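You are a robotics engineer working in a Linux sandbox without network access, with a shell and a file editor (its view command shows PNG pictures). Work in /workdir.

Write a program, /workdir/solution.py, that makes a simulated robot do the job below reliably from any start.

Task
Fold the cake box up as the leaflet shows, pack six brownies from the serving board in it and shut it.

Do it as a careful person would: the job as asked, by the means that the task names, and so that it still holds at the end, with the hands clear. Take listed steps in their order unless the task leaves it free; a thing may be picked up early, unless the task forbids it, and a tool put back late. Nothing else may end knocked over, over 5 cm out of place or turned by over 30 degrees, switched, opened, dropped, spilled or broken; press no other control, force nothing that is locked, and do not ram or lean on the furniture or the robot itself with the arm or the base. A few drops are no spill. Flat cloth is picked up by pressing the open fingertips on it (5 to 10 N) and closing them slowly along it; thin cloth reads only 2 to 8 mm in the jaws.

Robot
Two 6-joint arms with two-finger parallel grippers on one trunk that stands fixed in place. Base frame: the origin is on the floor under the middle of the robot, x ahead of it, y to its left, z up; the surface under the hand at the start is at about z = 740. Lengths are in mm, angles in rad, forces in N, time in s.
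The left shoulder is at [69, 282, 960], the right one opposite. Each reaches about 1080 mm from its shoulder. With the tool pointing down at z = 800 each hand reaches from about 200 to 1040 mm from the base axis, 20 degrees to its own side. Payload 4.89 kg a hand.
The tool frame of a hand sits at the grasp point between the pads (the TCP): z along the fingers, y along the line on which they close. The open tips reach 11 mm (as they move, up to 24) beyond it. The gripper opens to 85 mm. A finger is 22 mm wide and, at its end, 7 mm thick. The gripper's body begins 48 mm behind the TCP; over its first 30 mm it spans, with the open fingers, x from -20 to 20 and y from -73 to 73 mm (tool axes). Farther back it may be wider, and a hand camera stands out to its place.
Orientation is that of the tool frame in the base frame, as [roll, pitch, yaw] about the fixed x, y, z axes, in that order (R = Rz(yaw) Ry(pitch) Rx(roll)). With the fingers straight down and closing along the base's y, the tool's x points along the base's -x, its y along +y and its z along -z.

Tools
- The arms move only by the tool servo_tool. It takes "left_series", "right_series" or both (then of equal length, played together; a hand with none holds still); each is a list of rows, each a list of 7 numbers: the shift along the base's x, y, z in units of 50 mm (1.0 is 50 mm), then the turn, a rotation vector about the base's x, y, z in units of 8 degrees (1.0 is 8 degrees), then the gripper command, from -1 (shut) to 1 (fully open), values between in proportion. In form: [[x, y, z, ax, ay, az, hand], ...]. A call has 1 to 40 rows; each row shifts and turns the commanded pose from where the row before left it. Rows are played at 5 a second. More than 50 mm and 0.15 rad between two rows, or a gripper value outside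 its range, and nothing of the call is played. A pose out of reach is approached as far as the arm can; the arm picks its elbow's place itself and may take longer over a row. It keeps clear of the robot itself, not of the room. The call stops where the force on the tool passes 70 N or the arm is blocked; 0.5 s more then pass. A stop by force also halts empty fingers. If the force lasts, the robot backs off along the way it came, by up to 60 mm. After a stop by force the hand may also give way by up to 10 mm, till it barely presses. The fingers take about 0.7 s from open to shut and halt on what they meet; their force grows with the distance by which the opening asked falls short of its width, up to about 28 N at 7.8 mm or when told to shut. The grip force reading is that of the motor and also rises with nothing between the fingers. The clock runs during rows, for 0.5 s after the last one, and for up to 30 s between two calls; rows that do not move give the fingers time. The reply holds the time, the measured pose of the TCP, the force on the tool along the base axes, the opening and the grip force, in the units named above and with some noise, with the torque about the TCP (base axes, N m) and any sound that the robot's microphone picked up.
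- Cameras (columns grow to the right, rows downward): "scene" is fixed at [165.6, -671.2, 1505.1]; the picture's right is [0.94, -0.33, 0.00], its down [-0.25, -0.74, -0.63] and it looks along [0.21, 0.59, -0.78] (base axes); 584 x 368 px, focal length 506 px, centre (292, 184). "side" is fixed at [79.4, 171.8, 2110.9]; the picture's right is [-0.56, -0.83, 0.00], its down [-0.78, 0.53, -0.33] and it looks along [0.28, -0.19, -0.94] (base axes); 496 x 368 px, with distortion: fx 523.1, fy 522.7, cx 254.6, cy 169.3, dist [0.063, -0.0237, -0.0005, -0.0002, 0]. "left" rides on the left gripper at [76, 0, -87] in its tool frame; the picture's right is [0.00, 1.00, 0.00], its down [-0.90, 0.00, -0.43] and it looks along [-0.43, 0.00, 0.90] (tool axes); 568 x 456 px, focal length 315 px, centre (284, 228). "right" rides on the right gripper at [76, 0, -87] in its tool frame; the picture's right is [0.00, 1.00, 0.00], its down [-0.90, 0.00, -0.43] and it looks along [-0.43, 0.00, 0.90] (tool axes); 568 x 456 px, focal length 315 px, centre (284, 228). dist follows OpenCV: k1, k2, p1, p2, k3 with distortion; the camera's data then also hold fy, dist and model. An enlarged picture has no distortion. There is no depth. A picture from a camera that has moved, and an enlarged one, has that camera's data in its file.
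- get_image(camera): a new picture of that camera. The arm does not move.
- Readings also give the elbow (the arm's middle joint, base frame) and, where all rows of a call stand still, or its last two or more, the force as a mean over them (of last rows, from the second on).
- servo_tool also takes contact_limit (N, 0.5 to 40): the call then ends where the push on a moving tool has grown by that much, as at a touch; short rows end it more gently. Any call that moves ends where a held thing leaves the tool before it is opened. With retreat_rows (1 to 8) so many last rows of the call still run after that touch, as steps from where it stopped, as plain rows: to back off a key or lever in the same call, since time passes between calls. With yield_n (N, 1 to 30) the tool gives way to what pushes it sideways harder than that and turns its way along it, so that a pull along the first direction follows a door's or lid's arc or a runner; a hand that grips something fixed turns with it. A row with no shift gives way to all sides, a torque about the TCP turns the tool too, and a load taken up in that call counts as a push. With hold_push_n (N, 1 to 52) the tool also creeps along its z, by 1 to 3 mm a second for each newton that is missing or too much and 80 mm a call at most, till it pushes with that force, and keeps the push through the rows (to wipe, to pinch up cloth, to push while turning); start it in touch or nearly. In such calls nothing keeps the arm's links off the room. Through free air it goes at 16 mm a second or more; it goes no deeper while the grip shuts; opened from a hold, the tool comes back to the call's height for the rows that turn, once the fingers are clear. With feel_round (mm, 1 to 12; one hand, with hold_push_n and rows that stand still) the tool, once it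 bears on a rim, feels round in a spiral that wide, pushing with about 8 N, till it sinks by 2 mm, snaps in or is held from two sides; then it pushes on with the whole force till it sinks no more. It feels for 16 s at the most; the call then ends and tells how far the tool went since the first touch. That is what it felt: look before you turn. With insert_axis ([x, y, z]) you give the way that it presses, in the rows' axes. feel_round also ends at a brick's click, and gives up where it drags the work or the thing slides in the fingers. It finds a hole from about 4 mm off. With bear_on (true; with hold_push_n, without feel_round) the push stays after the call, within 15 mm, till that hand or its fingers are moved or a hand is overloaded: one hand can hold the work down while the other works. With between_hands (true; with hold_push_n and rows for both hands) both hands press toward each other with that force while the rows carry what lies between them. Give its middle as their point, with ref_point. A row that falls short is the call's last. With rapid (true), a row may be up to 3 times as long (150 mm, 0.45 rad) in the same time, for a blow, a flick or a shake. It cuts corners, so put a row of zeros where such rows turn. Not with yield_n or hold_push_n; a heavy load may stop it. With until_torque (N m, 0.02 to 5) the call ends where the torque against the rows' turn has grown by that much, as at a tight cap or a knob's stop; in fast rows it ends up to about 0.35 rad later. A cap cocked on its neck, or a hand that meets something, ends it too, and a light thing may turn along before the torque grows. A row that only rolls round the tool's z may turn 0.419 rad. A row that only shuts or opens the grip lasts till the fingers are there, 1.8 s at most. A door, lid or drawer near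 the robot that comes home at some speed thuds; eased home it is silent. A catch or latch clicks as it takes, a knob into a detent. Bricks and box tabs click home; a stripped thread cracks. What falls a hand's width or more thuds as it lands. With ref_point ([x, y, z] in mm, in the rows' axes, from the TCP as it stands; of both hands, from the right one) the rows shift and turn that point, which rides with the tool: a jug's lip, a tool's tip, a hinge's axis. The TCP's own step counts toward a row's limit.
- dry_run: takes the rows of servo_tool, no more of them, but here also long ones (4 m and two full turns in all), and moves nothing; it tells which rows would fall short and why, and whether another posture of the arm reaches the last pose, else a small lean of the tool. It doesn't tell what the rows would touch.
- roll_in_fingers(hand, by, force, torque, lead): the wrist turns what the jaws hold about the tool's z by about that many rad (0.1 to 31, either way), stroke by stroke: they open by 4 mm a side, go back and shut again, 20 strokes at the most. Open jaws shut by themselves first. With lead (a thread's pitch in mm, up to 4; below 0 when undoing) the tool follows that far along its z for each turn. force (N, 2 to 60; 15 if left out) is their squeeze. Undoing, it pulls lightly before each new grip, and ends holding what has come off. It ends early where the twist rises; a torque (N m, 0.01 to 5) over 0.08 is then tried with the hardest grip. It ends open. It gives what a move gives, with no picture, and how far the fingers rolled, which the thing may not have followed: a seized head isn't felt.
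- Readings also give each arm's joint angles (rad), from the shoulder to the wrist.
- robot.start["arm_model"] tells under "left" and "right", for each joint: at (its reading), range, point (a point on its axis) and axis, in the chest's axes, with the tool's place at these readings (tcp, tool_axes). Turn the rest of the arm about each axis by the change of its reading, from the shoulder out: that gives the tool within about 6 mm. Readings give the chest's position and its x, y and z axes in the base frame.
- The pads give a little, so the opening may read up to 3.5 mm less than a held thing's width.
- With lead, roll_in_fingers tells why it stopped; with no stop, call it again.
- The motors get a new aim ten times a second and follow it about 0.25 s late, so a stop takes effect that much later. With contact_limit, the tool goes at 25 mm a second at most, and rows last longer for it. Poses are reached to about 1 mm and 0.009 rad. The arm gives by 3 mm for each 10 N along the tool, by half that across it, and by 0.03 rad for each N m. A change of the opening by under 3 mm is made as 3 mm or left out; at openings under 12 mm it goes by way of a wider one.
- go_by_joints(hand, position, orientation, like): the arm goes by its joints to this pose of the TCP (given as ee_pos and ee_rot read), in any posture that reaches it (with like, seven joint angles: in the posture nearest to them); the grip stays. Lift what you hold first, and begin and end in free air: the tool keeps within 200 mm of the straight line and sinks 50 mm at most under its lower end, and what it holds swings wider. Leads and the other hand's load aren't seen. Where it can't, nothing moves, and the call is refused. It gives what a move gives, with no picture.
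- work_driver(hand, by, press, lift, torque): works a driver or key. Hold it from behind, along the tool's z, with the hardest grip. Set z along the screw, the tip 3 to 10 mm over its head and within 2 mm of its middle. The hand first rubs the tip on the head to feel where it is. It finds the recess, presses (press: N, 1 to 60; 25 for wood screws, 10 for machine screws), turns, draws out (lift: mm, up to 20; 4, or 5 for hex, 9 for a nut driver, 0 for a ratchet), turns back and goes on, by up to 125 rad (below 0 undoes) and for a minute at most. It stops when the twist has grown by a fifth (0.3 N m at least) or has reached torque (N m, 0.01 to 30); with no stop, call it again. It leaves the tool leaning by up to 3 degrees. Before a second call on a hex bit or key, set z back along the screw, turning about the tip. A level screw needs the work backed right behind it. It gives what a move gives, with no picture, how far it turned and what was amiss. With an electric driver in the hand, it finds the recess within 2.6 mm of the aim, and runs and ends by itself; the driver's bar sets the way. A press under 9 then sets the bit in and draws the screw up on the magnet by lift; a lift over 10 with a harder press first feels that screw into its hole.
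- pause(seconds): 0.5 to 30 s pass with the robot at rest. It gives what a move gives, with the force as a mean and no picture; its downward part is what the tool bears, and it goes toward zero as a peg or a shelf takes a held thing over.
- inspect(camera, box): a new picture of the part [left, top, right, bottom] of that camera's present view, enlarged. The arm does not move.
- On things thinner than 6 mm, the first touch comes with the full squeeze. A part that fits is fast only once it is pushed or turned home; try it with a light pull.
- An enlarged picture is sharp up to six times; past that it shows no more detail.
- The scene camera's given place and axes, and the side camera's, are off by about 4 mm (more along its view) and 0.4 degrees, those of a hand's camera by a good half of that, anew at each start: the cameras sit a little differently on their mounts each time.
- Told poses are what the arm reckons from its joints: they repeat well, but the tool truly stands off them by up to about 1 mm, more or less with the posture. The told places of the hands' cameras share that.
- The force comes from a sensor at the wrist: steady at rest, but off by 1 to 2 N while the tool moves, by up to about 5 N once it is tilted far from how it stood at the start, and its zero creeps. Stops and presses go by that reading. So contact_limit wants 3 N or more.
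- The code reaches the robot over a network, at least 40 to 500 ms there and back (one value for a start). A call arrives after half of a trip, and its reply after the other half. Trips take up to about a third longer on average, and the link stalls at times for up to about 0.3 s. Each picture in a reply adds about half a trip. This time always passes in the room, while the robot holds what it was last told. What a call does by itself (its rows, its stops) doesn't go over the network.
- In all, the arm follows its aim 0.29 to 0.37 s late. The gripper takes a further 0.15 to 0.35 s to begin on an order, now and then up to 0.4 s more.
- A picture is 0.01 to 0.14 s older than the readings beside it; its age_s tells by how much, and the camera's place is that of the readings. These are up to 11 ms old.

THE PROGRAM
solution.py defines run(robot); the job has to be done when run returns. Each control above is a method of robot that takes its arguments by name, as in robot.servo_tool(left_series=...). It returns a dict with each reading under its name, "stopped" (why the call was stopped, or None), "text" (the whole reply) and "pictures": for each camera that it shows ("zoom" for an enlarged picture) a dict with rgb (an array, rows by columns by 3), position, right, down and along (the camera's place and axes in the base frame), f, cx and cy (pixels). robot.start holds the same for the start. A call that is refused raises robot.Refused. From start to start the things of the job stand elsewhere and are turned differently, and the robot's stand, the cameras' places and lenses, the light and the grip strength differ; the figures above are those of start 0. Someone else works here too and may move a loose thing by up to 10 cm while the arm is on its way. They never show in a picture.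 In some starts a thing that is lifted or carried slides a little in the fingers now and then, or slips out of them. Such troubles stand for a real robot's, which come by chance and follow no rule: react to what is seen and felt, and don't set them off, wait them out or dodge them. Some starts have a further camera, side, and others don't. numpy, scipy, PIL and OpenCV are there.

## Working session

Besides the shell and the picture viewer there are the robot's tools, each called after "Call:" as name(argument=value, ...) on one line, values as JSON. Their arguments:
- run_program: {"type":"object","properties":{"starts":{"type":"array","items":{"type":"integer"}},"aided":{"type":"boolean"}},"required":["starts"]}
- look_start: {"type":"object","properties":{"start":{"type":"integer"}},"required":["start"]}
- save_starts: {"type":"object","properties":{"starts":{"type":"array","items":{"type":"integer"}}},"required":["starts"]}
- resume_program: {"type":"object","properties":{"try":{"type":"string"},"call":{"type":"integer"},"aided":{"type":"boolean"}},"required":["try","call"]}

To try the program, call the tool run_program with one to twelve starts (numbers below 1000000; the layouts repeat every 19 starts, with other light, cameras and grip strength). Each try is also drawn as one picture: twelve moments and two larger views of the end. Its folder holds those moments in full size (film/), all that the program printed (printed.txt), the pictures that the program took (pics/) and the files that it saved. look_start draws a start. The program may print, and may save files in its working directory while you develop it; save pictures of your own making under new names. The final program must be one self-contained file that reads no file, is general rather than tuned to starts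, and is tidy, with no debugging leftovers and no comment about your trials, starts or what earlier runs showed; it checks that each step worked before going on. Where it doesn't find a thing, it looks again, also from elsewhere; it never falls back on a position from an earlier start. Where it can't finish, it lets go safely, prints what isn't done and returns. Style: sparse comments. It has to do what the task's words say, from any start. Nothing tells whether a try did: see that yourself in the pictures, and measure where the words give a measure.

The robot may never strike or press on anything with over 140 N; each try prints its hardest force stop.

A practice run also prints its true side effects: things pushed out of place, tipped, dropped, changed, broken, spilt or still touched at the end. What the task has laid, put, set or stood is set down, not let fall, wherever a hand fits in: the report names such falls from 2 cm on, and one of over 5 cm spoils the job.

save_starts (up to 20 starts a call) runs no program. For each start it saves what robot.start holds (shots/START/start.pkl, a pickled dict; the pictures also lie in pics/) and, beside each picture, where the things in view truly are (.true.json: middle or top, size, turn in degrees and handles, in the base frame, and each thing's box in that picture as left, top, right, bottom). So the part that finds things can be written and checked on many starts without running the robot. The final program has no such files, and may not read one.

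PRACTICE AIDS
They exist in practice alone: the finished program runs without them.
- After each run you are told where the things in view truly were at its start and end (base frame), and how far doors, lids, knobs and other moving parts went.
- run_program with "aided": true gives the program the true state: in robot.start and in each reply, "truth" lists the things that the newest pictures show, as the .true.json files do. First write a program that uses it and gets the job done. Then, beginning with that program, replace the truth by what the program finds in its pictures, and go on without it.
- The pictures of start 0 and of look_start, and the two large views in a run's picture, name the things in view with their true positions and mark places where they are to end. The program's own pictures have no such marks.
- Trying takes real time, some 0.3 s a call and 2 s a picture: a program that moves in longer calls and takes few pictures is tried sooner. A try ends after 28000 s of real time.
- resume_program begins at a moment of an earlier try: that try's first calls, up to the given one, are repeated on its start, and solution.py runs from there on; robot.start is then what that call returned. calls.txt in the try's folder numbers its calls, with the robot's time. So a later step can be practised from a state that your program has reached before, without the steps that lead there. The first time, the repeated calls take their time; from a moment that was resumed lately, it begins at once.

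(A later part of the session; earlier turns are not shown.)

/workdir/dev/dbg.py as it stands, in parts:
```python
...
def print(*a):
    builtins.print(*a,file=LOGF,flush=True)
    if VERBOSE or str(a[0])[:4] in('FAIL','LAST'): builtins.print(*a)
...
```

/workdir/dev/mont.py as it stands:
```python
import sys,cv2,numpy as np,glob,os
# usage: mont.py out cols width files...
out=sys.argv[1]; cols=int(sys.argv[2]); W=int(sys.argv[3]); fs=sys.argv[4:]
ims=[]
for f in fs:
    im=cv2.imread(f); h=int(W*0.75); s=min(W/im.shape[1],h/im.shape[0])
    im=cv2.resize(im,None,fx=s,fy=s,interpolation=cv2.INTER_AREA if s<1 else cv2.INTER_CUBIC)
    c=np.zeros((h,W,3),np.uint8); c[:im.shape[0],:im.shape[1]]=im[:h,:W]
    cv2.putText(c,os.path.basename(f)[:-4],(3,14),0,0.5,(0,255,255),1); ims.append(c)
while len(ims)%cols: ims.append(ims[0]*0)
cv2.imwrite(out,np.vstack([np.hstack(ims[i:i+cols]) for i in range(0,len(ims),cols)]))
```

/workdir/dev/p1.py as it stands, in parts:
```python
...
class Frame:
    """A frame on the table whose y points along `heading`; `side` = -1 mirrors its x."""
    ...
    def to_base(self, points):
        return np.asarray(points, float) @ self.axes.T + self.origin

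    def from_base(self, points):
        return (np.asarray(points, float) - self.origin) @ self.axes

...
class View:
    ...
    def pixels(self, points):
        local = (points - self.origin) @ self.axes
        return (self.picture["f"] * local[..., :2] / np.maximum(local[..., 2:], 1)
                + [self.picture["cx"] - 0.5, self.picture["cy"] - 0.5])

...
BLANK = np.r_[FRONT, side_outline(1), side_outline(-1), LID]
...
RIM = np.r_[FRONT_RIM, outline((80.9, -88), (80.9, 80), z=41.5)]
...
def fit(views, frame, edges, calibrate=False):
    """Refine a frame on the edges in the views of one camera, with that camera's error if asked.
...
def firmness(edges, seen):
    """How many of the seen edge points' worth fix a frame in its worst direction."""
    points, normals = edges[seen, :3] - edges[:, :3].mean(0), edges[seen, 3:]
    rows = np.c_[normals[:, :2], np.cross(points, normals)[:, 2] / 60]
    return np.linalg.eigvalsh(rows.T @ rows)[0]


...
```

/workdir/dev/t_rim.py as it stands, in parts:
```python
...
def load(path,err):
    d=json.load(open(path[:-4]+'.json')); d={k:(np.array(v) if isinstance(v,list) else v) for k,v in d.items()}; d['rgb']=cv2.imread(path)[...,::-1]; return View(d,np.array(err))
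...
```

View /tmp/a.png

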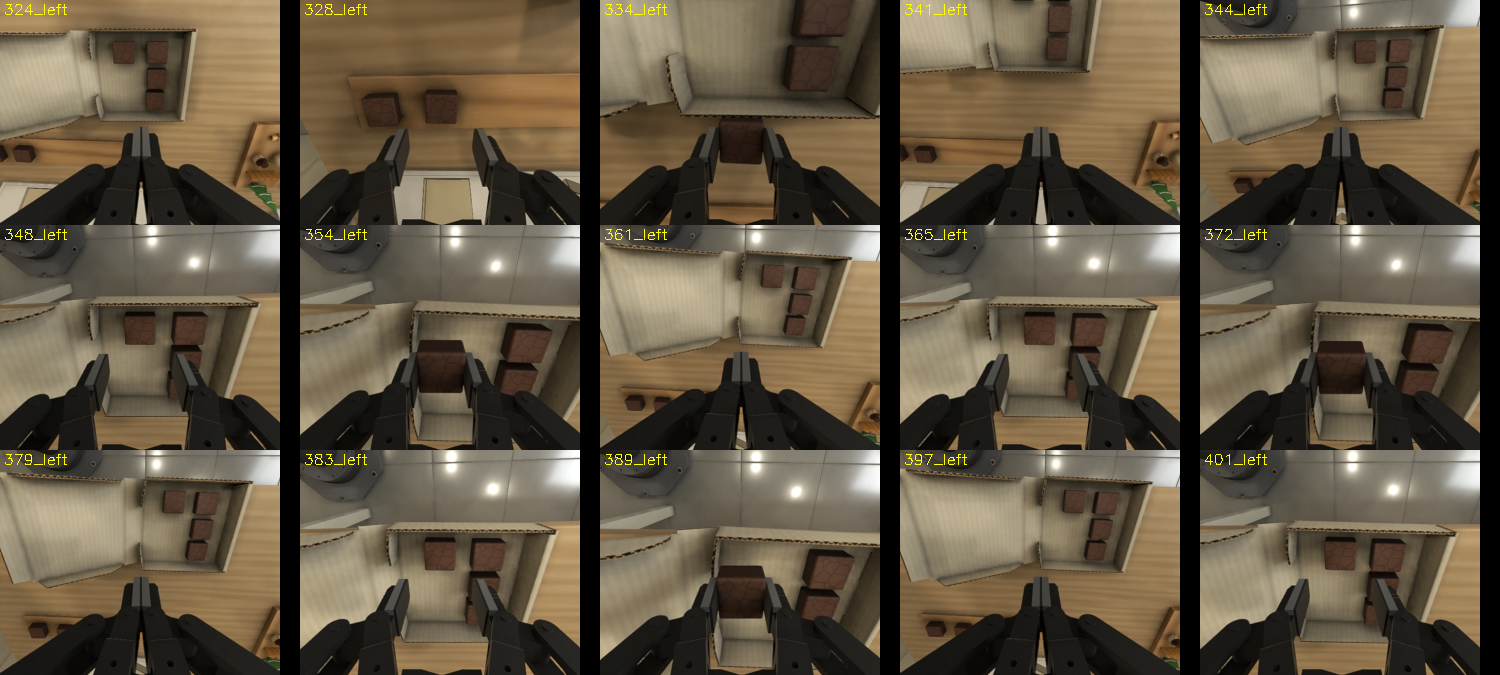

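View /tmp/b.png

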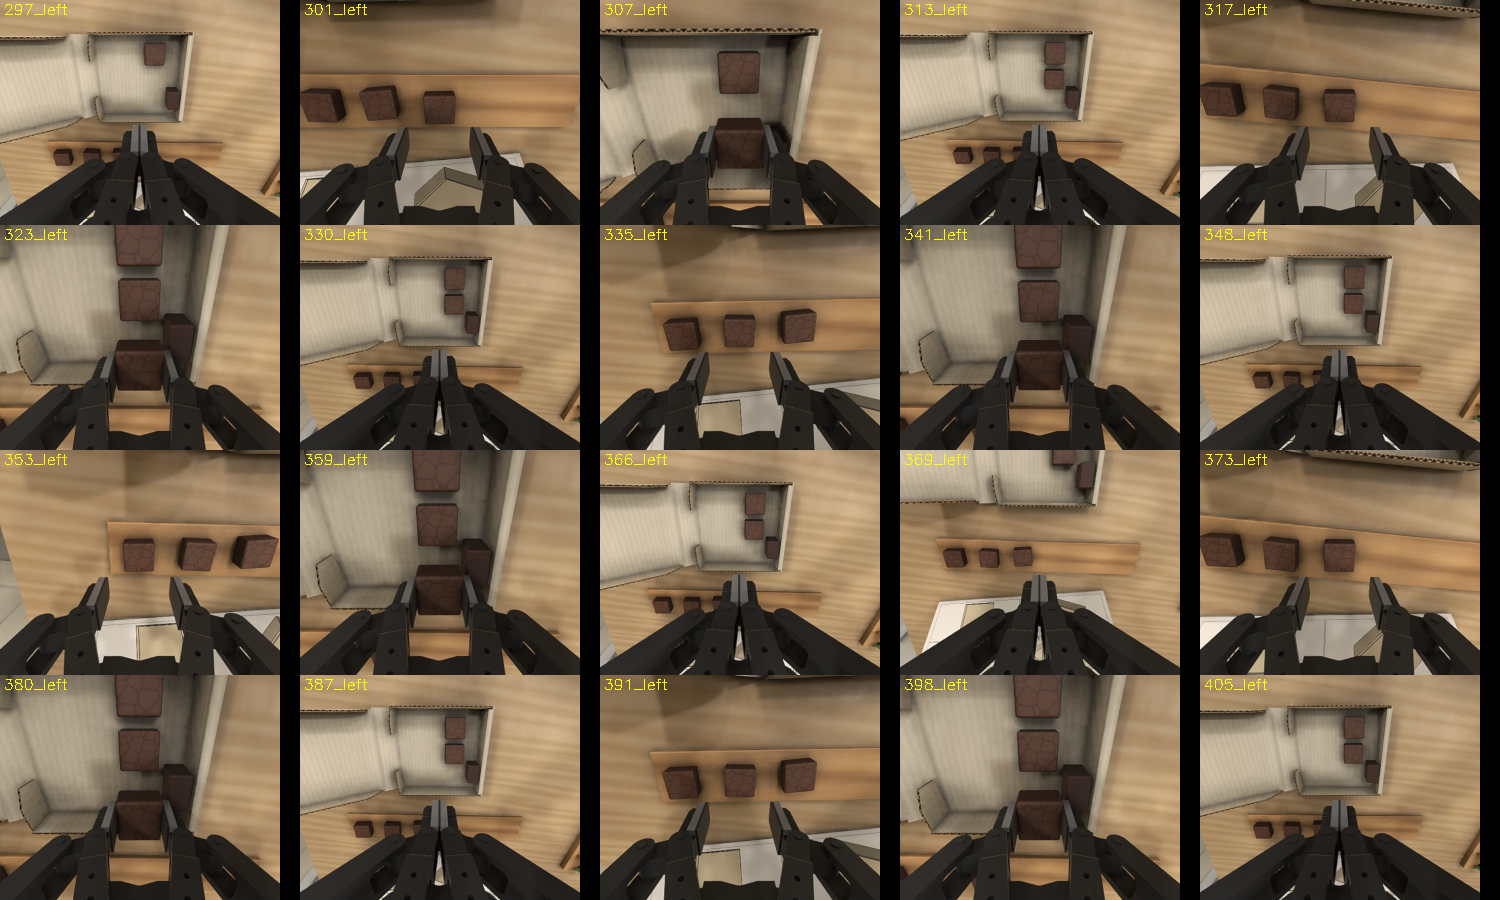

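```bash
cd /workdir/runs/109_start68/pics; python /workdir/dev/mont.py /tmp/b.png 4 380 269_left.png 276_left.png 285_left.png 292_left.png; sed -n 222,256p ../calls.txt | awk '{printf "%s:%s%s ", $1,$2,substr($4,1,1)}'; cd /workdir; cat dev/t_rim.py | head -30
```

```text
222:601.4s 223:603.1s 224:603.2g 225:604.4s 226:606.8s 227:609.3s 228:610.5p 229:614.6s 230:614.7g 231:618.9s 232:620.6s 233:622.0s 234:624.8s 235:624.9g 236:626.8s 237:629.1s 238:630.9s 239:630.9g 240:632.2s 241:634.5s 242:636.8s 243:638.0p 244:642.0s 245:642.0g 246:646.2s 247:648.2s 248:649.5s 249:652.3s 250:652.4g 251:654.3s 252:656.4s 253:658.2s 254:658.2g 255:659.5s 256:661.8s import json,glob,os,re,numpy as np,cv2,sys
exec(open('p1.py').read()+open('p2.py').read())
def load(path,err):
    d=json.load(open(path[:-4]+'.json')); d={k:(np.array(v) if isinstance(v,list) else v) for k,v in d.items()}; d['rgb']=cv2.imread(path)[...,::-1]; return View(d,np.array(err))
if __name__=='__main__':
  r='../runs/091_start50'; st=json.load(open(r+'/state.json'))['6']; box=Frame(*st['box'])
  ims=[]
  for n in (308,322,336,339):
    v=load(r+'/pics/%d_left.png'%n,st['err'][0])
    f,_,seen=fit([v],box,RIM)
    print(n,v.wood_hue,v.wood_light,v.wood_green,firmness(RIM,seen),seen.mean(),box.from_base(f.origin),f.heading-box.heading)
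    im=cv2.resize(v.picture['rgb'][...,::-1].copy(),None,fx=1.5,fy=1.5)
    for p,s in zip(v.pixels(f.to_base(RIM[:,:3])),seen): cv2.circle(im,tuple(((p+.5)*1.5).astype(int).tolist()),2,(0,255,0) if s else (0,0,255),-1)
    ims.append(im[:420])
  cv2.imwrite('/tmp/m.png',np.vstack([np.hstack(ims[:2]),np.hstack(ims[2:])]))
```

View /tmp/b.png

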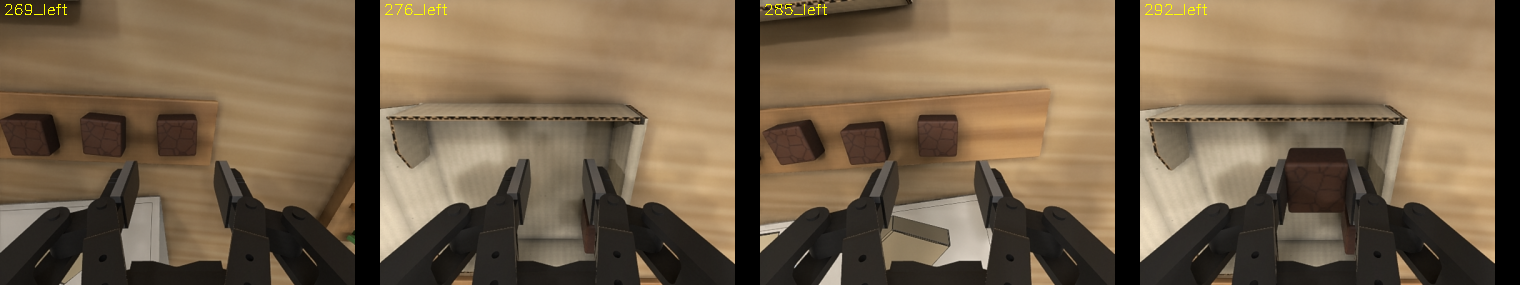

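```bash
cd /workdir/dev
cat > t_66.py <<'EOF'
from t_rim import *
np.set_printoptions(precision=2,suppress=True)
def cal(r,names,F):
    vs=[load(r+'/pics/%s.png'%n,np.zeros(6)) for n in names]
    f,e,_=fit(vs,F,BLANK,calibrate=True); return e
def draw(v,f,E,seen,s=1.4):
    im=cv2.resize(v.picture['rgb'][...,::-1].copy(),None,fx=s,fy=s)
    for p,k in zip(v.pixels(f.to_base(E[:,:3])),seen): cv2.circle(im,tuple(((p+.5)*s).astype(int).tolist()),2,(0,255,0) if k else (0,0,255),-1)
    return im[:420]
if __name__=='__main__':
    r='../runs/109_start66'
    e=cal(r,['020_left','023_left','025_left'],Frame(500,1,231)); print(e)
    T=Frame(589,162,223); ims=[]
    for n in (344,361):
        v=load(r+'/pics/%d_left.png'%n,e)
        f,_,seen=fit([v],T,RIM); print(n,v.wood_hue,v.wood_light,firmness(RIM,seen),T.from_base(f.origin),f.heading-T.heading)
        ims.append(draw(v,f,RIM,seen))
    cv2.imwrite('/tmp/m.png',np.hstack(ims))
EOF
python t_66.py; cd ..; grep -l "STOP.*left the tool" runs/0[89]*/log.txt | wc -l; for f in runs/0[89]*/log.txt; do awk -v f=$f '/STOP.*left the tool/{s=$0; getline; if ($0 ~ /^ +[0-9]+ [lr] / && $0 ~ /5[0-9]\.?[0-9]? *\] w3/) print f, $1,$2,$3,$4,$5,$6,$7,$8}' $f; done | head; grep -c boxmove runs/09[0-7]*/log.txt | head -0; ls -d runs/0[89]* | wc -l
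```

```text
[ 0.2  -0.25  2.11 -0.   -0.   -0.  ]
344 -0.59862304 4.7353706 24.584919778707416 [-3.4  -2.86  0.  ] -0.20666725972694167
361 -0.6000421 4.766057 26.375597842773846 [-3.14 -2.72  0.  ] -0.2607885401798171
32
54
```

View /tmp/m.png

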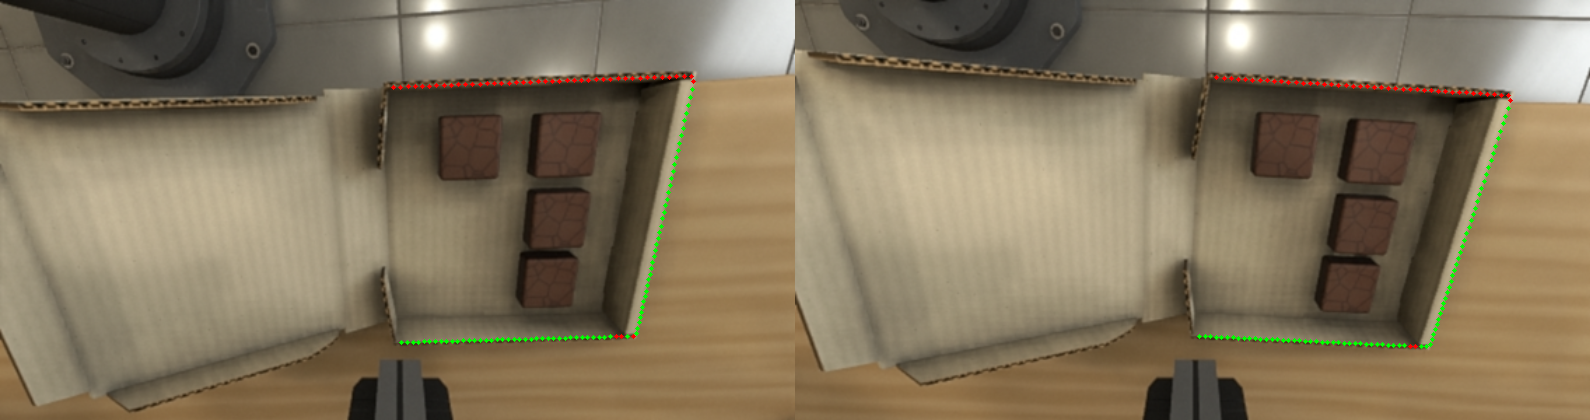

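```bash
cd /workdir; ls; ls dev; wc -l dev/p1.py dev/p2.py; ls runs | tail -20
```

```text
dev
pics
runs
shots
solution.py
start0
cols.py
dbg.py
e1.py
e10.py
e11.py
e12.py
e13.py
e14.py
e15.py
e16.py
e17.py
e18.py
e19.py
e2.py
e3.py
e4.py
e5.py
e6.py
e7.py
e8.py
e9.py
geo.py
kin.py
km.py
km2.py
ld.py
lib0.py
lib1.py
lib2.py
m3.py
m4.py
m5.py
mk.py
mk.sh
mock.py
mock2.py
mont.py
p1.py
p1_064.py
p1_091.py
p1_097.py
p2.py
p2_064.py
p2_075.py
p2_084.py
p2_091.py
p2_097.py
p2_old.py
rect.py
smoke.py
t1.py
t2.py
t3.py
t4.py
t5.py
t6.py
t7.py
t_66.py
t_ear.py
t_h.py
t_low.py
t_reg.py
t_rim.py
t_sv.py
t_sv2.py
t_sv3.py
t_sv4.py
t_v.py
t_wood.py
t_wood2.py
t_wood3.py
t_wood4.py
tb.py
tb2.py
top.py
tv.py
x_creep.py
x_exp.py
x_pk.py
x_regain.py
x_roll.py
x_shut.py
x_tr.py
x_v.py
  519 dev/p1.py
  691 dev/p2.py
 1210 total
098_start62
098_start63
098_start64
099_start62
100_start62
101_start62
102_start62
103_start62
104_start62
105_start62
106_start62
107_start62
108_start62
109_start65
109_start66
109_start67
109_start68
109_start69
109_start70
109_start71
```

```bash
cd /workdir; cat dev/p1.py
```

```text
"""Fold the cake box as its leaflet shows, pack six brownies in it and shut it.

One hand holds the card down while the other folds. Card springs back, so each crease is
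bent well past the angle at which it is to rest. Lengths are in mm, angles in degrees.
"""
import re
from contextlib import suppress
from itertools import product

import cv2
import numpy as np
from scipy.optimize import least_squares
from scipy.spatial.transform import Rotation

TABLE = 740.0
NEAR, BACK, UP = np.eye(3)

# The blank in its own frame: x across, y toward the lid, z up from the table.
CARD = 3.0
SIDE_HINGE, SIDE_WIDTH = 81.3, 39.7
EAR_HINGE = 83.0
FRONT_HINGE, BACK_HINGE, WALL = -86.5, 86.6, 39.0
WING_HINGE, WING_WIDTH = 77.0, 31.5
LID_LENGTH, FLAP_WIDTH = 163.2, 30.2
FLAP_HINGE = BACK_HINGE + WALL + LID_LENGTH

BROWNIE, BROWNIE_HEIGHT = 38.0, 22.0
BOARD_LENGTH, BOARD_WIDTH, BOARD_HEIGHT = 440.0, 75.0, 8.0

# Half the breadth of a fingertip, measured across the line on which the fingers close.
FINGER = 11.0


class Stuck(Exception):
    """A step did not work out."""


def sin(angle):
    return np.sin(np.radians(angle))


def cos(angle):
    return np.cos(np.radians(angle))


def polar(radius, angle):
    return radius * np.array([cos(angle), sin(angle)])


def bearing(vector):
    return np.degrees(np.arctan2(vector[1], vector[0]))


def wrap(angle, period=360):
    return (angle + period / 2) % period - period / 2


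def unit(vector):
    return np.asarray(vector, float) / np.linalg.norm(vector)


def rotation(vector):
    return Rotation.from_rotvec(vector).as_matrix()


def tip_reach(opening):
    return np.interp(opening, [0, 20, 45, 65, 85], [23.7, 23.5, 21.5, 17.5, 11.0])


def tip_of(pose):
    return pose[0] + pose[1][:, 2] * tip_reach(pose[2])


def raised(pose, height):
    return pose[0] + UP * height, *pose[1:]


class Frame:
    """A frame on the table whose y points along `heading`; `side` = -1 mirrors its x."""

    def __init__(self, x, y, heading, side=1):
        self.origin, self.heading, self.side = np.array([x, y, TABLE]), heading, side
        self.axes = np.array([[side * sin(heading), cos(heading), 0],
                              [-side * cos(heading), sin(heading), 0], [0, 0, 1]])

    def shifted(self, dx, dy, turn=0):
        return Frame(*self.to_base([dx, dy, 0])[:2], self.heading + turn, self.side)

    def squared_to(self, other, turn=0):
        """This frame, turned by quarter turns till it points about like `other`, and on by `turn`."""
        heading = other.heading + wrap(self.heading - other.heading, 90) + turn
        return Frame(*self.origin[:2], heading, other.side)

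    def to_base(self, points):
        return np.asarray(points, float) @ self.axes.T + self.origin

    def from_base(self, points):
        return (np.asarray(points, float) - self.origin) @ self.axes

    def patch(self, xs, ys, z):
        """A level grid of points in the base frame, with one row for each y."""
        return self.to_base(np.dstack([*np.meshgrid(xs, ys), np.full((len(ys), len(xs)), z)]))

    def pose(self, at, opening=0, lean=0, toward=BACK, camera=NEAR):
        """The hand with the middle of its fingertips at `at`, leaning to the side `toward`."""
        z = self.axes @ (-unit(toward) * sin(lean) - UP * cos(lean))
        y = unit(np.cross(z, self.axes @ camera))
        return self.to_base(at) - z * tip_reach(opening), np.c_[np.cross(y, z), y, z], opening

    def grip(self, z, opening, lean):
        """The hand round what stands at the origin, with the lowest corner of its fingertips at z."""
        return self.pose([-5 * sin(lean), 0, z + FINGER * sin(lean)], opening, lean, NEAR)

    def jaws(self, one, other):
        """The hand with the inner corners of its fingertips at two points (y, z)."""
        front, back = sorted((np.array(one, float), np.array(other, float)), key=lambda p: p[0])
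        return self.pose([0, *(front + back) / 2], np.linalg.norm(back - front), -bearing(back - front))


# ---------------------------------------------------------------- arms


class Arm:
    """Kinematics and rough shape of one arm."""

    JOINTS = [0, 1, 3, 4, 5, 6]

    def __init__(self, model, chest):
        self.zero, self.limits, self.points, self.axes = (
            np.array(model[key], float)[self.JOINTS] for key in ("at", "range", "point", "axis"))
        self.points += chest
        self.limits[2, 0] += 0.25  # short of a straight elbow
        self.axes /= np.linalg.norm(self.axes, axis=1, keepdims=True)
        self.tcp = np.add(model["tcp"], chest)
        self.tool = Rotation.from_matrix(np.transpose(model["tool_axes"])).as_matrix()

    def forward(self, joints):
        turned, shift, points, axes = np.eye(3), np.zeros(3), [], []
        for point, axis, turn in zip(self.points, self.axes,
                                     rotation(self.axes * (joints - self.zero)[:, None])):
            points.append(turned @ point + shift)
            axes.append(turned @ axis)
            shift, turned = shift + turned @ (point - turn @ point), turned @ turn
        return turned @ self.tcp + shift, turned @ self.tool, np.array(points), np.array(axes)

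    def inverse(self, joints, pose):
        """Joints for the pose, near the given ones, and their margin (rad; below 0: no reach)."""
        for _ in range(30):
            tcp, tool, points, axes = self.forward(joints)
            error = np.r_[pose[0] - tcp, 300 * Rotation.from_matrix(pose[1] @ tool.T).as_rotvec()]
            if np.linalg.norm(error) < 0.5:
                break
            jacobian = np.r_[np.cross(axes, tcp - points).T, 300 * axes.T]
            step = jacobian.T @ np.linalg.solve(jacobian @ jacobian.T + 25 * np.eye(6), error)
            joints = joints + step * min(1, 0.3 / np.abs(step).max())
        else:
            return joints, -1.0
        wrist_radius = np.linalg.norm((points[4] - points[0])[:2])
        return joints, min(*(joints - self.limits[:, 0]), *(self.limits[:, 1] - joints),
                           abs(np.sin(joints[4])), (wrist_radius - 160) / 150)

    def capsules(self, joints, opening):
        tcp, tool, points, axes = self.forward(joints)
        tip, y, spread = tip_reach(opening), opening / 2, opening / 85
        hand = [((0, 0, -80), (0, 0, -270), 42), ((40, 0, -120), (80, 0, -100), 25),
                ((-43, 0, -92), (-43, 0, -110), 22)]
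        for s in (-1, 1):
            hand += [((0, s * (y + 3), tip - 8), (0, s * (y + 5), tip - 42), 12),
                     ((0, s * (y + 5), tip - 45), (0, s * 20, -70), 19),
                     ((0, s * (y + 18), tip - 52), (0, s * (53 + 12 * spread), -62 - 22 * spread), 17)]
        out = axes[1] * np.sign(axes[1] @ (points[1] - points[0]))
        elbow = points[2] + out * ((points[1] - points[2]) @ out)
        down = axes[4] * np.sign(axes[4] @ (tcp - points[4]))
        links = [(points[4] - 15 * down, points[4] + 100 * down), (points[4], points[3] - 15 * out),
                 (points[3], points[2]), (points[2], elbow + 15 * out), (elbow, points[1])]
        return (np.r_[np.array([part[:2] for part in hand]) @ tool.T + tcp, links],
                np.r_[[part[2] for part in hand], 45, 45, 45, 62, 60])


def clearance(one, other):
    """The smallest gap between two sets of capsules."""
    u, v = np.diff(one[0], axis=1), np.diff(other[0], axis=1).transpose(1, 0, 2)
    w = one[0][:, None, 0] - other[0][None, :, 0]
    uu, vv, uv, uw, vw = ((a * b).sum(-1) for a, b in ((u, u), (v, v), (u, v), (u, w), (v, w)))
    s = np.clip((uv * vw - uw * vv) / np.maximum(uu * vv - uv * uv, 1e-6), 0, 1)
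    t = np.clip((uv * s + vw) / vv, 0, 1)
    s = np.clip((uv * t - uw) / uu, 0, 1)
    gap = np.linalg.norm(w + u * s[..., None] - v * t[..., None], axis=-1)
    return (gap - one[1][:, None] - other[1]).min()


class Hand:
    """One hand, moved through poses (TCP, tool axes, opening)."""

    def __init__(self, robot, name, readings):
        self.robot, self.name, self.readings = robot, name, readings
        self.arm = Arm(readings["arm_model"][name], readings["chest position"])
        self.aim = (*self.measured(), self.read("gripper_width").clip(0, 85))
        self.other, self.clicks = None, 0
        self.camera_error, self.wood_hues = np.zeros(6), []

    def read(self, key):
        return np.array(self.readings[f"{self.name}_{key}"], float)

    def measured(self):
        return self.read("ee_pos"), Rotation.from_euler("xyz", self.read("ee_rot")).as_matrix()

    def joints(self):
        return self.read("joint angles")[Arm.JOINTS]

    def tip(self):
        return tip_of((*self.measured(), self.aim[2]))

    def wait(self):
        self.readings.update(self.robot.pause(seconds=0.6))

    def force(self):
        self.wait()
        return self.read("mean force")

    def view(self):
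        picture = self.robot.get_image(camera=self.name)["pictures"][self.name]
        view = View(picture, self.camera_error, self.wood_hues)
        self.wood_hues = view.wood_hues
        return view

    def offset(self, shift, opening=None):
        return self.aim[0] + shift, self.aim[1], self.aim[2] if opening is None else opening

    def path(self, poses, step):
        path = [self.aim]
        for tcp, tool, opening in poses:
            tcp0, tool0, opening0 = path[-1]
            turn = Rotation.from_matrix(tool @ tool0.T).as_rotvec()
            count = int(np.ceil(max(np.linalg.norm(tcp - tcp0) / step, np.linalg.norm(turn) / 0.13, 0.5)))
            for k in np.arange(1, count + 1) / count:
                path.append((tcp0 + k * (tcp - tcp0), rotation(k * turn) @ tool0,
                             opening0 + k * (opening - opening0)))
        return path[1:]

    def postures(self, path):
        joints = self.joints()
        for pose in path:
            joints, margin = self.arm.inverse(joints, pose)
            yield margin, self.arm.capsules(joints, pose[2])

    def ease(self, poses, other=None):
        """How well the arm goes through the poses, with the other hand where it is or at `other`.

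        Below 0 it meets a joint's limit or the other arm; at 1 it has room to spare.
        """
        *_, (limit, obstacle) = self.other.postures(self.other.path([other or self.other.aim], 60))
        postures = list(self.postures(self.path(poses, 40)))
        if other:
            postures = postures[len(self.path(poses[:1], 40)) - 1:]
        return min(1, limit / 0.4 if other else 1,
                   *(min(margin / 0.4, clearance(shape, obstacle) / 20) for margin, shape in postures))

    def move(self, *poses, **options):
        if self.ease(poses) < 0:
            raise Stuck(f"the {self.name} arm has no room for a move")
        return self.play(*poses, **options)

    def play(self, *poses, step=40, rest=0, **options):
        """Go through the poses, `step` mm a row. Tells whether a touch ended the move."""
        path = self.path(poses, step)
        path += path[-1:] * rest
        while path:
            rows = [[*(b[0] - a[0]) / 50, *Rotation.from_matrix(b[1] @ a[1].T).as_rotvec(degrees=True) / 8,
                     np.clip(b[2] / 42.5 - 1, -1, 1)] for a, b in zip([self.aim] + path, path[:40])]
            reply = self.robot.servo_tool(**{self.name + "_series": np.array(rows).tolist()}, **options)
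            self.readings.update(reply)
            self.clicks += "".join(re.findall(r"heard:.*", reply["text"])).count("click")
            if not reply["stopped"]:
                self.aim, path = path[len(rows) - 1], path[len(rows):]
                continue
            row = re.search(r"row (\d+)", reply["stopped"])
            done = min(int(row[1]), len(rows)) if row else len(rows)
            self.aim = (*self.measured(), path[done - 1][2])
            if "left the tool" in reply["stopped"]:
                path = self.path(path[done:], max(step, 5))
            elif "contact_limit" in options:
                return True
            else:
                raise Stuck(f"the {self.name} hand was stopped: {reply['stopped']}")
        return False

    def touch(self, pose):
        return self.move(pose, step=1.5, contact_limit=3)

    def press(self, force):
        self.move(self.aim, rest=5, hold_push_n=force, bear_on=True, insert_axis=[0, 0, -1])
        self.aim = (*self.measured(), self.aim[2])

    def let_go(self, shift=(0, 0, 0), step=8):
        """End a press. Its aim lay deeper than the hand, so the aim is taken anew in free air."""
        self.move(self.offset(UP * 30), self.offset(UP * 36 + shift), step=step, rest=3)
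        self.aim = (*self.measured(), self.aim[2])

    def withdraw(self):
        """Set down a brownie, if one is held, let go and rise."""
        self.aim = (*self.measured(), self.aim[2])
        if BROWNIE - 3.5 < self.aim[2] < BROWNIE:
            self.play(self.offset(UP * (TABLE + 3 - self.tip()[2])), step=3, contact_limit=4)
        self.play(self.offset(0, min(85, self.aim[2] + 12)), rest=3)
        self.play(self.offset(UP * max(0, TABLE + 220 - self.tip()[2])), step=10)

    def travel(self, pose, height=70):
        """Go to a pose, round the other hand and with the fingertips at least `height` up on the way."""
        ends = [raised(end, max(0, TABLE + height - tip_of(end)[2])) for end in (self.aim, pose)]
        ways = [[*ends, pose]]
        if self.ease(ways[0]) < 0.6:
            away = unit(((ends[0][0] + ends[1][0]) / 2 - self.other.aim[0]) * (1, 1, 0))
            ways += [[ends[0], *((end[0] + shift, *end[1:]) for end in ends), ends[1], pose]
                     for shift in (away * 50, away * 100)]
        self.move(*max(ways, key=lambda way: self.ease(way) - len(way) / 50), rest=1)


# ---------------------------------------------------------------- vision


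class View:
    """A picture and its camera; `error` shifts and turns the camera in its own axes.

    `wood_hues` are the table's hues in that camera's earlier pictures.
    """

    def __init__(self, picture, error=np.zeros(6), wood_hues=()):
        self.picture = picture
        self.place(error)
        self.rgb = np.asarray(picture["rgb"], np.float32) + 2
        smooth = np.log(cv2.GaussianBlur(self.rgb, (0, 0), 1.0))
        self.hue, self.light = smooth[..., 2] - smooth[..., 0], smooth[..., 1]
        self.green = self.light - (smooth[..., 0] + smooth[..., 2]) / 2
        lit = self.light > np.percentile(self.light, 80) - 0.6
        # The table is the warmest of the colours that fill much of the picture.
        hues = self.hue[lit]
        hue = np.percentile(hues, 4)
        for _ in range(4):
            hue = np.percentile(hues[(hues > hue - 0.1) & (hues < hue + 0.2)], 40)
        self.wood_hues = [*wood_hues, hue + 0.015]
        self.wood_hue = sorted(self.wood_hues)[len(self.wood_hues) // 4]
        wood = lit & (np.abs(self.hue - self.wood_hue) < 0.08)
        self.wood_light, self.wood_green = np.median(self.light[wood]), np.median(self.green[wood])

    def place(self, error):
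        told = np.transpose([self.picture[key] for key in ("right", "down", "along")])
        self.origin = self.picture["position"] + told @ error[:3]
        self.axes = told @ rotation(error[3:])

    def pixels(self, points):
        local = (points - self.origin) @ self.axes
        return (self.picture["f"] * local[..., :2] / np.maximum(local[..., 2:], 1)
                + [self.picture["cx"] - 0.5, self.picture["cy"] - 0.5])

    def points(self, pixels, z):
        """Where the pixels' rays meet the level z."""
        flat = (pixels - np.array([self.picture["cx"] - 0.5, self.picture["cy"] - 0.5])) / self.picture["f"]
        rays = flat @ self.axes[:, :2].T + self.axes[:, 2]
        return self.origin + rays * ((z - self.origin[2]) / rays[..., 2])[..., None]

    def sample(self, image, points):
        pixels = self.pixels(points).astype(np.float32)
        return cv2.remap(image, pixels[..., 0], pixels[..., 1], cv2.INTER_LINEAR, borderValue=[np.nan] * 4)

    def card_map(self):
        """1 on card, whose hue lies between the wood's and white, 0 elsewhere, NaN where it is dark."""
        card = np.interp(self.hue - self.wood_hue, [0, 0.26, 0.33, 0.41], [0, 1, 1, 0])
        return np.where(self.light > self.wood_light - 0.7, card, np.nan).astype(np.float32)

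    def brownie_map(self):
        """Where the picture is reddish brown, like a brownie's top."""
        return ((self.light < self.wood_light - 0.15) & (self.hue < self.wood_hue + 0.33)
                & (self.green < self.wood_green - 0.065))


def outline(*corners, z=CARD, sides=(1, -1)):
    """Points and outward normals along a line that has the card on its left, and its mirror image."""
    rows = []
    for a, b in zip(np.array(corners, float), np.array(corners[1:], float)):
        along, length = unit(b - a), np.linalg.norm(b - a)
        for t in np.arange(2 + (length - 4) % 4 / 2, length - 1.9, 4):
            x, y = a + along * t
            rows += [(s * x, y, z, s * along[1], -along[0], 0) for s in sides]
    return np.array(rows)


def side_outline(s):
    return outline((84.7, -133.5), (109, -133.5), (119.5, -113.5), (119.5, -83), (121, -83), (121, 83),
                   (119.5, 83), (119.5, 108), (109, 128), (84.7, 128), sides=[s])


def wing_outline(s):
    return outline((85, 133.1), (93, 139.6), (101, 149.6), (108.5, 163.6), (108.5, 270), (77, 282), sides=[s])


FRONT = outline((0, -169.5), (28, -169.5), (31, -172.5), (59, -172.5), (62, -169.5), (76.5, -169.5),
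                (79.5, -132.3))
FRONT_WALL = outline((83.5, -125.5), (83.5, -96))
SLOTS = np.r_[outline((27, -77.3), (63.5, -77.3)), outline((63.5, -81.7), (27, -81.7))]
BACK_WALL = outline((83, 96), (83, 125.6))
FLAP = outline((72, 288.8), (61, 319), (0, 319))
LID = np.r_[wing_outline(1), wing_outline(-1), FLAP]
BLANK = np.r_[FRONT, side_outline(1), side_outline(-1), LID]
FRONT_RIM = outline((0, -88), (80.9, -88), z=41.5)
RIM = np.r_[FRONT_RIM, outline((80.9, -88), (80.9, 80), z=41.5)]


def search(views, edges, frame, radius, turns):
    """The frame, within `radius` of the given one, in which level edges match the pictures best."""
    cell, middle = 4.0, edges[:, :3].mean(0)
    arm = int(np.linalg.norm(edges[:, :3] - middle, axis=1).max() / cell) + 5
    half = int(radius / cell) + arm
    centre = frame.to_base(middle)
    xs, ys = np.mgrid[-half:half + 1, -half:half + 1]
    grid = centre + cell * np.dstack([xs, ys, np.zeros_like(xs)])
    maps = np.array([view.sample(view.card_map(), grid) for view in views]) - 0.5
    card = (np.nansum(maps, 0) / np.maximum(np.isfinite(maps).sum(0), 1)).astype(np.float32)
    best = (-1, frame)
    for turn in turns:
        axes = frame.shifted(0, 0, turn).axes
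        kernel = np.zeros((2 * arm + 1,) * 2, np.float32)
        for out in (-11, -5, 5, 11):
            cells = np.rint((edges[:, :3] + out * edges[:, 3:] - middle) @ axes.T / cell).astype(int) + arm
            np.add.at(kernel, (cells[:, 0], cells[:, 1]), -np.sign(out) / (2 * len(edges)))
        score = cv2.filter2D(card, -1, kernel)[arm:-arm, arm:-arm]
        if score.max() > best[0]:
            found = grid[arm:-arm, arm:-arm][np.unravel_index(score.argmax(), score.shape)] - axes @ middle
            best = (score.max(), Frame(*found[:2], frame.heading + turn, frame.side))
    return best


def find_edges(view, frame, edges, reach):
    """Which edge points show a step from card to wood within `reach`, and at which pixels."""
    offsets = np.arange(-reach - 2, reach + 2.1, 0.5)
    points, normals = frame.to_base(edges[:, :3]), edges[:, 3:] @ frame.axes.T
    lines = points[:, None] + normals[:, None] * offsets[:, None]
    rgb = np.mean([view.sample(view.rgb, lines + t * np.cross(UP, normals)[:, None])
                   for t in (-1.5, -0.5, 0.5, 1.5)], 0)
    red = rgb[..., 0]
    pale = (rgb[..., 2] * np.exp(-view.wood_hue) - red) / 0.33
    inside = sum(pale[:, k:k - 8] for k in range(4)) / 4
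    outside = sum(pale[:, k + 5:pale.shape[1] + k - 3] for k in range(4)) / 4
    level = red[:, 1:-7]
    plausible = ((inside > 0.55 * level) & (inside < 1.6 * level) & (outside < 0.5 * level)
                 & (red[:, 7:-1] > 0.25 * level) & (level > 0.55 * np.exp(view.wood_light)))
    step = np.nan_to_num(inside - outside)
    peak = np.where(plausible, step, 0).argmax(1).clip(1, step.shape[1] - 2)
    rows = np.arange(len(edges))
    before, top, after = (step[rows, peak + k] for k in (-1, 0, 1))
    found = plausible[rows, peak] & (top > 0.45 * level[rows, peak]) & (top >= np.maximum(before, after))
    at = offsets[peak + 4] + 0.25 * (after - before) / np.maximum(2 * top - before - after, 1e-3)
    return found, view.pixels(points + normals * at[:, None])[found]


def fit(views, frame, edges, calibrate=False):
    """Refine a frame on the edges in the views of one camera, with that camera's error if asked.

    Returns the frame, the error and which edge points were seen in their place.
    """
    error = np.zeros(6 if calibrate else 0)
    spread = np.array([100, 100, 100, 3, 3, 8, 0.005, 0.005, 0.005])[:3 + len(error)]

    def misfit(values, matches, slack):
        moved, gaps = frame.shifted(*values[:3]), []
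        for view, (found, pixels) in zip(views, matches):
            if calibrate:
                view.place(values[3:])
            seen = moved.from_base(view.points(pixels, TABLE + edges[found, 2]))
            gaps.extend(((seen - edges[found, :3]) * edges[found, 3:]).sum(1))
        return np.r_[slack * np.arctan(np.divide(gaps, slack)), 2 * values / spread]

    for reach in (14, 10, 6, 3):
        matches = [find_edges(view, frame, edges, reach) for view in views]
        values = least_squares(misfit, np.r_[0, 0, 0, error], args=(matches, reach / 2), x_scale="jac").x
        misfit(values, matches, 1)
        frame, error = frame.shifted(*values[:3]), values[3:]
    return frame, error, np.any([find_edges(view, frame, edges, 2)[0] for view in views], 0)


def firmness(edges, seen):
    """How many of the seen edge points' worth fix a frame in its worst direction."""
    points, normals = edges[seen, :3] - edges[:, :3].mean(0), edges[seen, 3:]
    rows = np.c_[normals[:, :2], np.cross(points, normals)[:, 2] / 60]
    return np.linalg.eigvalsh(rows.T @ rows)[0]


def brownie_corners(x, y, z, heading):
    """The centres of a brownie's rounded corners."""
    half = BROWNIE / 2 - 3
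    return Frame(x, y, heading).to_base([(a, b, z + c) for a in (-half, half) for b in (-half, half)
                                         for c in (3, BROWNIE_HEIGHT - 3)])


def find_brownies(view, floor=lambda point: BOARD_HEIGHT):
    """Frames of the brownies in a view, fitted to their outlines; `floor` gives the level under a point."""
    tops = view.brownie_map()
    mask = (tops | (view.light < view.wood_light - 1.45)).astype(np.uint8)
    for operation in (cv2.MORPH_CLOSE, cv2.MORPH_OPEN):
        mask = cv2.morphologyEx(mask, operation, np.ones((3, 3)))
    count, labels = cv2.connectedComponents(mask)
    directions, found = polar(1, np.arange(0, 360, 10)), []
    for label in np.flatnonzero(np.bincount(labels[tops], minlength=count)[1:] > 30) + 1:
        pixels = np.argwhere(labels == label)[:, ::-1].astype(float)
        middle = view.points(pixels.mean(0), TABLE + 15)
        scale = (middle - view.origin) @ view.axes[:, 2] / view.picture["f"]
        if not (scale > 0 and 0.5 < len(pixels) * (scale / BROWNIE) ** 2 < 3):
            continue
        z, extent = floor(middle), (pixels @ directions).max(0)

        def misfit(values):
            corners = view.pixels(brownie_corners(*values[:2], z, values[2]))
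            return (extent - (corners @ directions).max(0)) * scale - values[3]

        best = min((least_squares(misfit, [*middle[:2], turn, 0], loss="soft_l1") for turn in (0, 30, 60)),
                   key=lambda result: result.cost)
        if best.fun.std() < 0.8 + scale / 2 and abs(best.x[3] - 2) < 1.5 + scale:
            found.append(Frame(*best.x[:3]))
    return found
```

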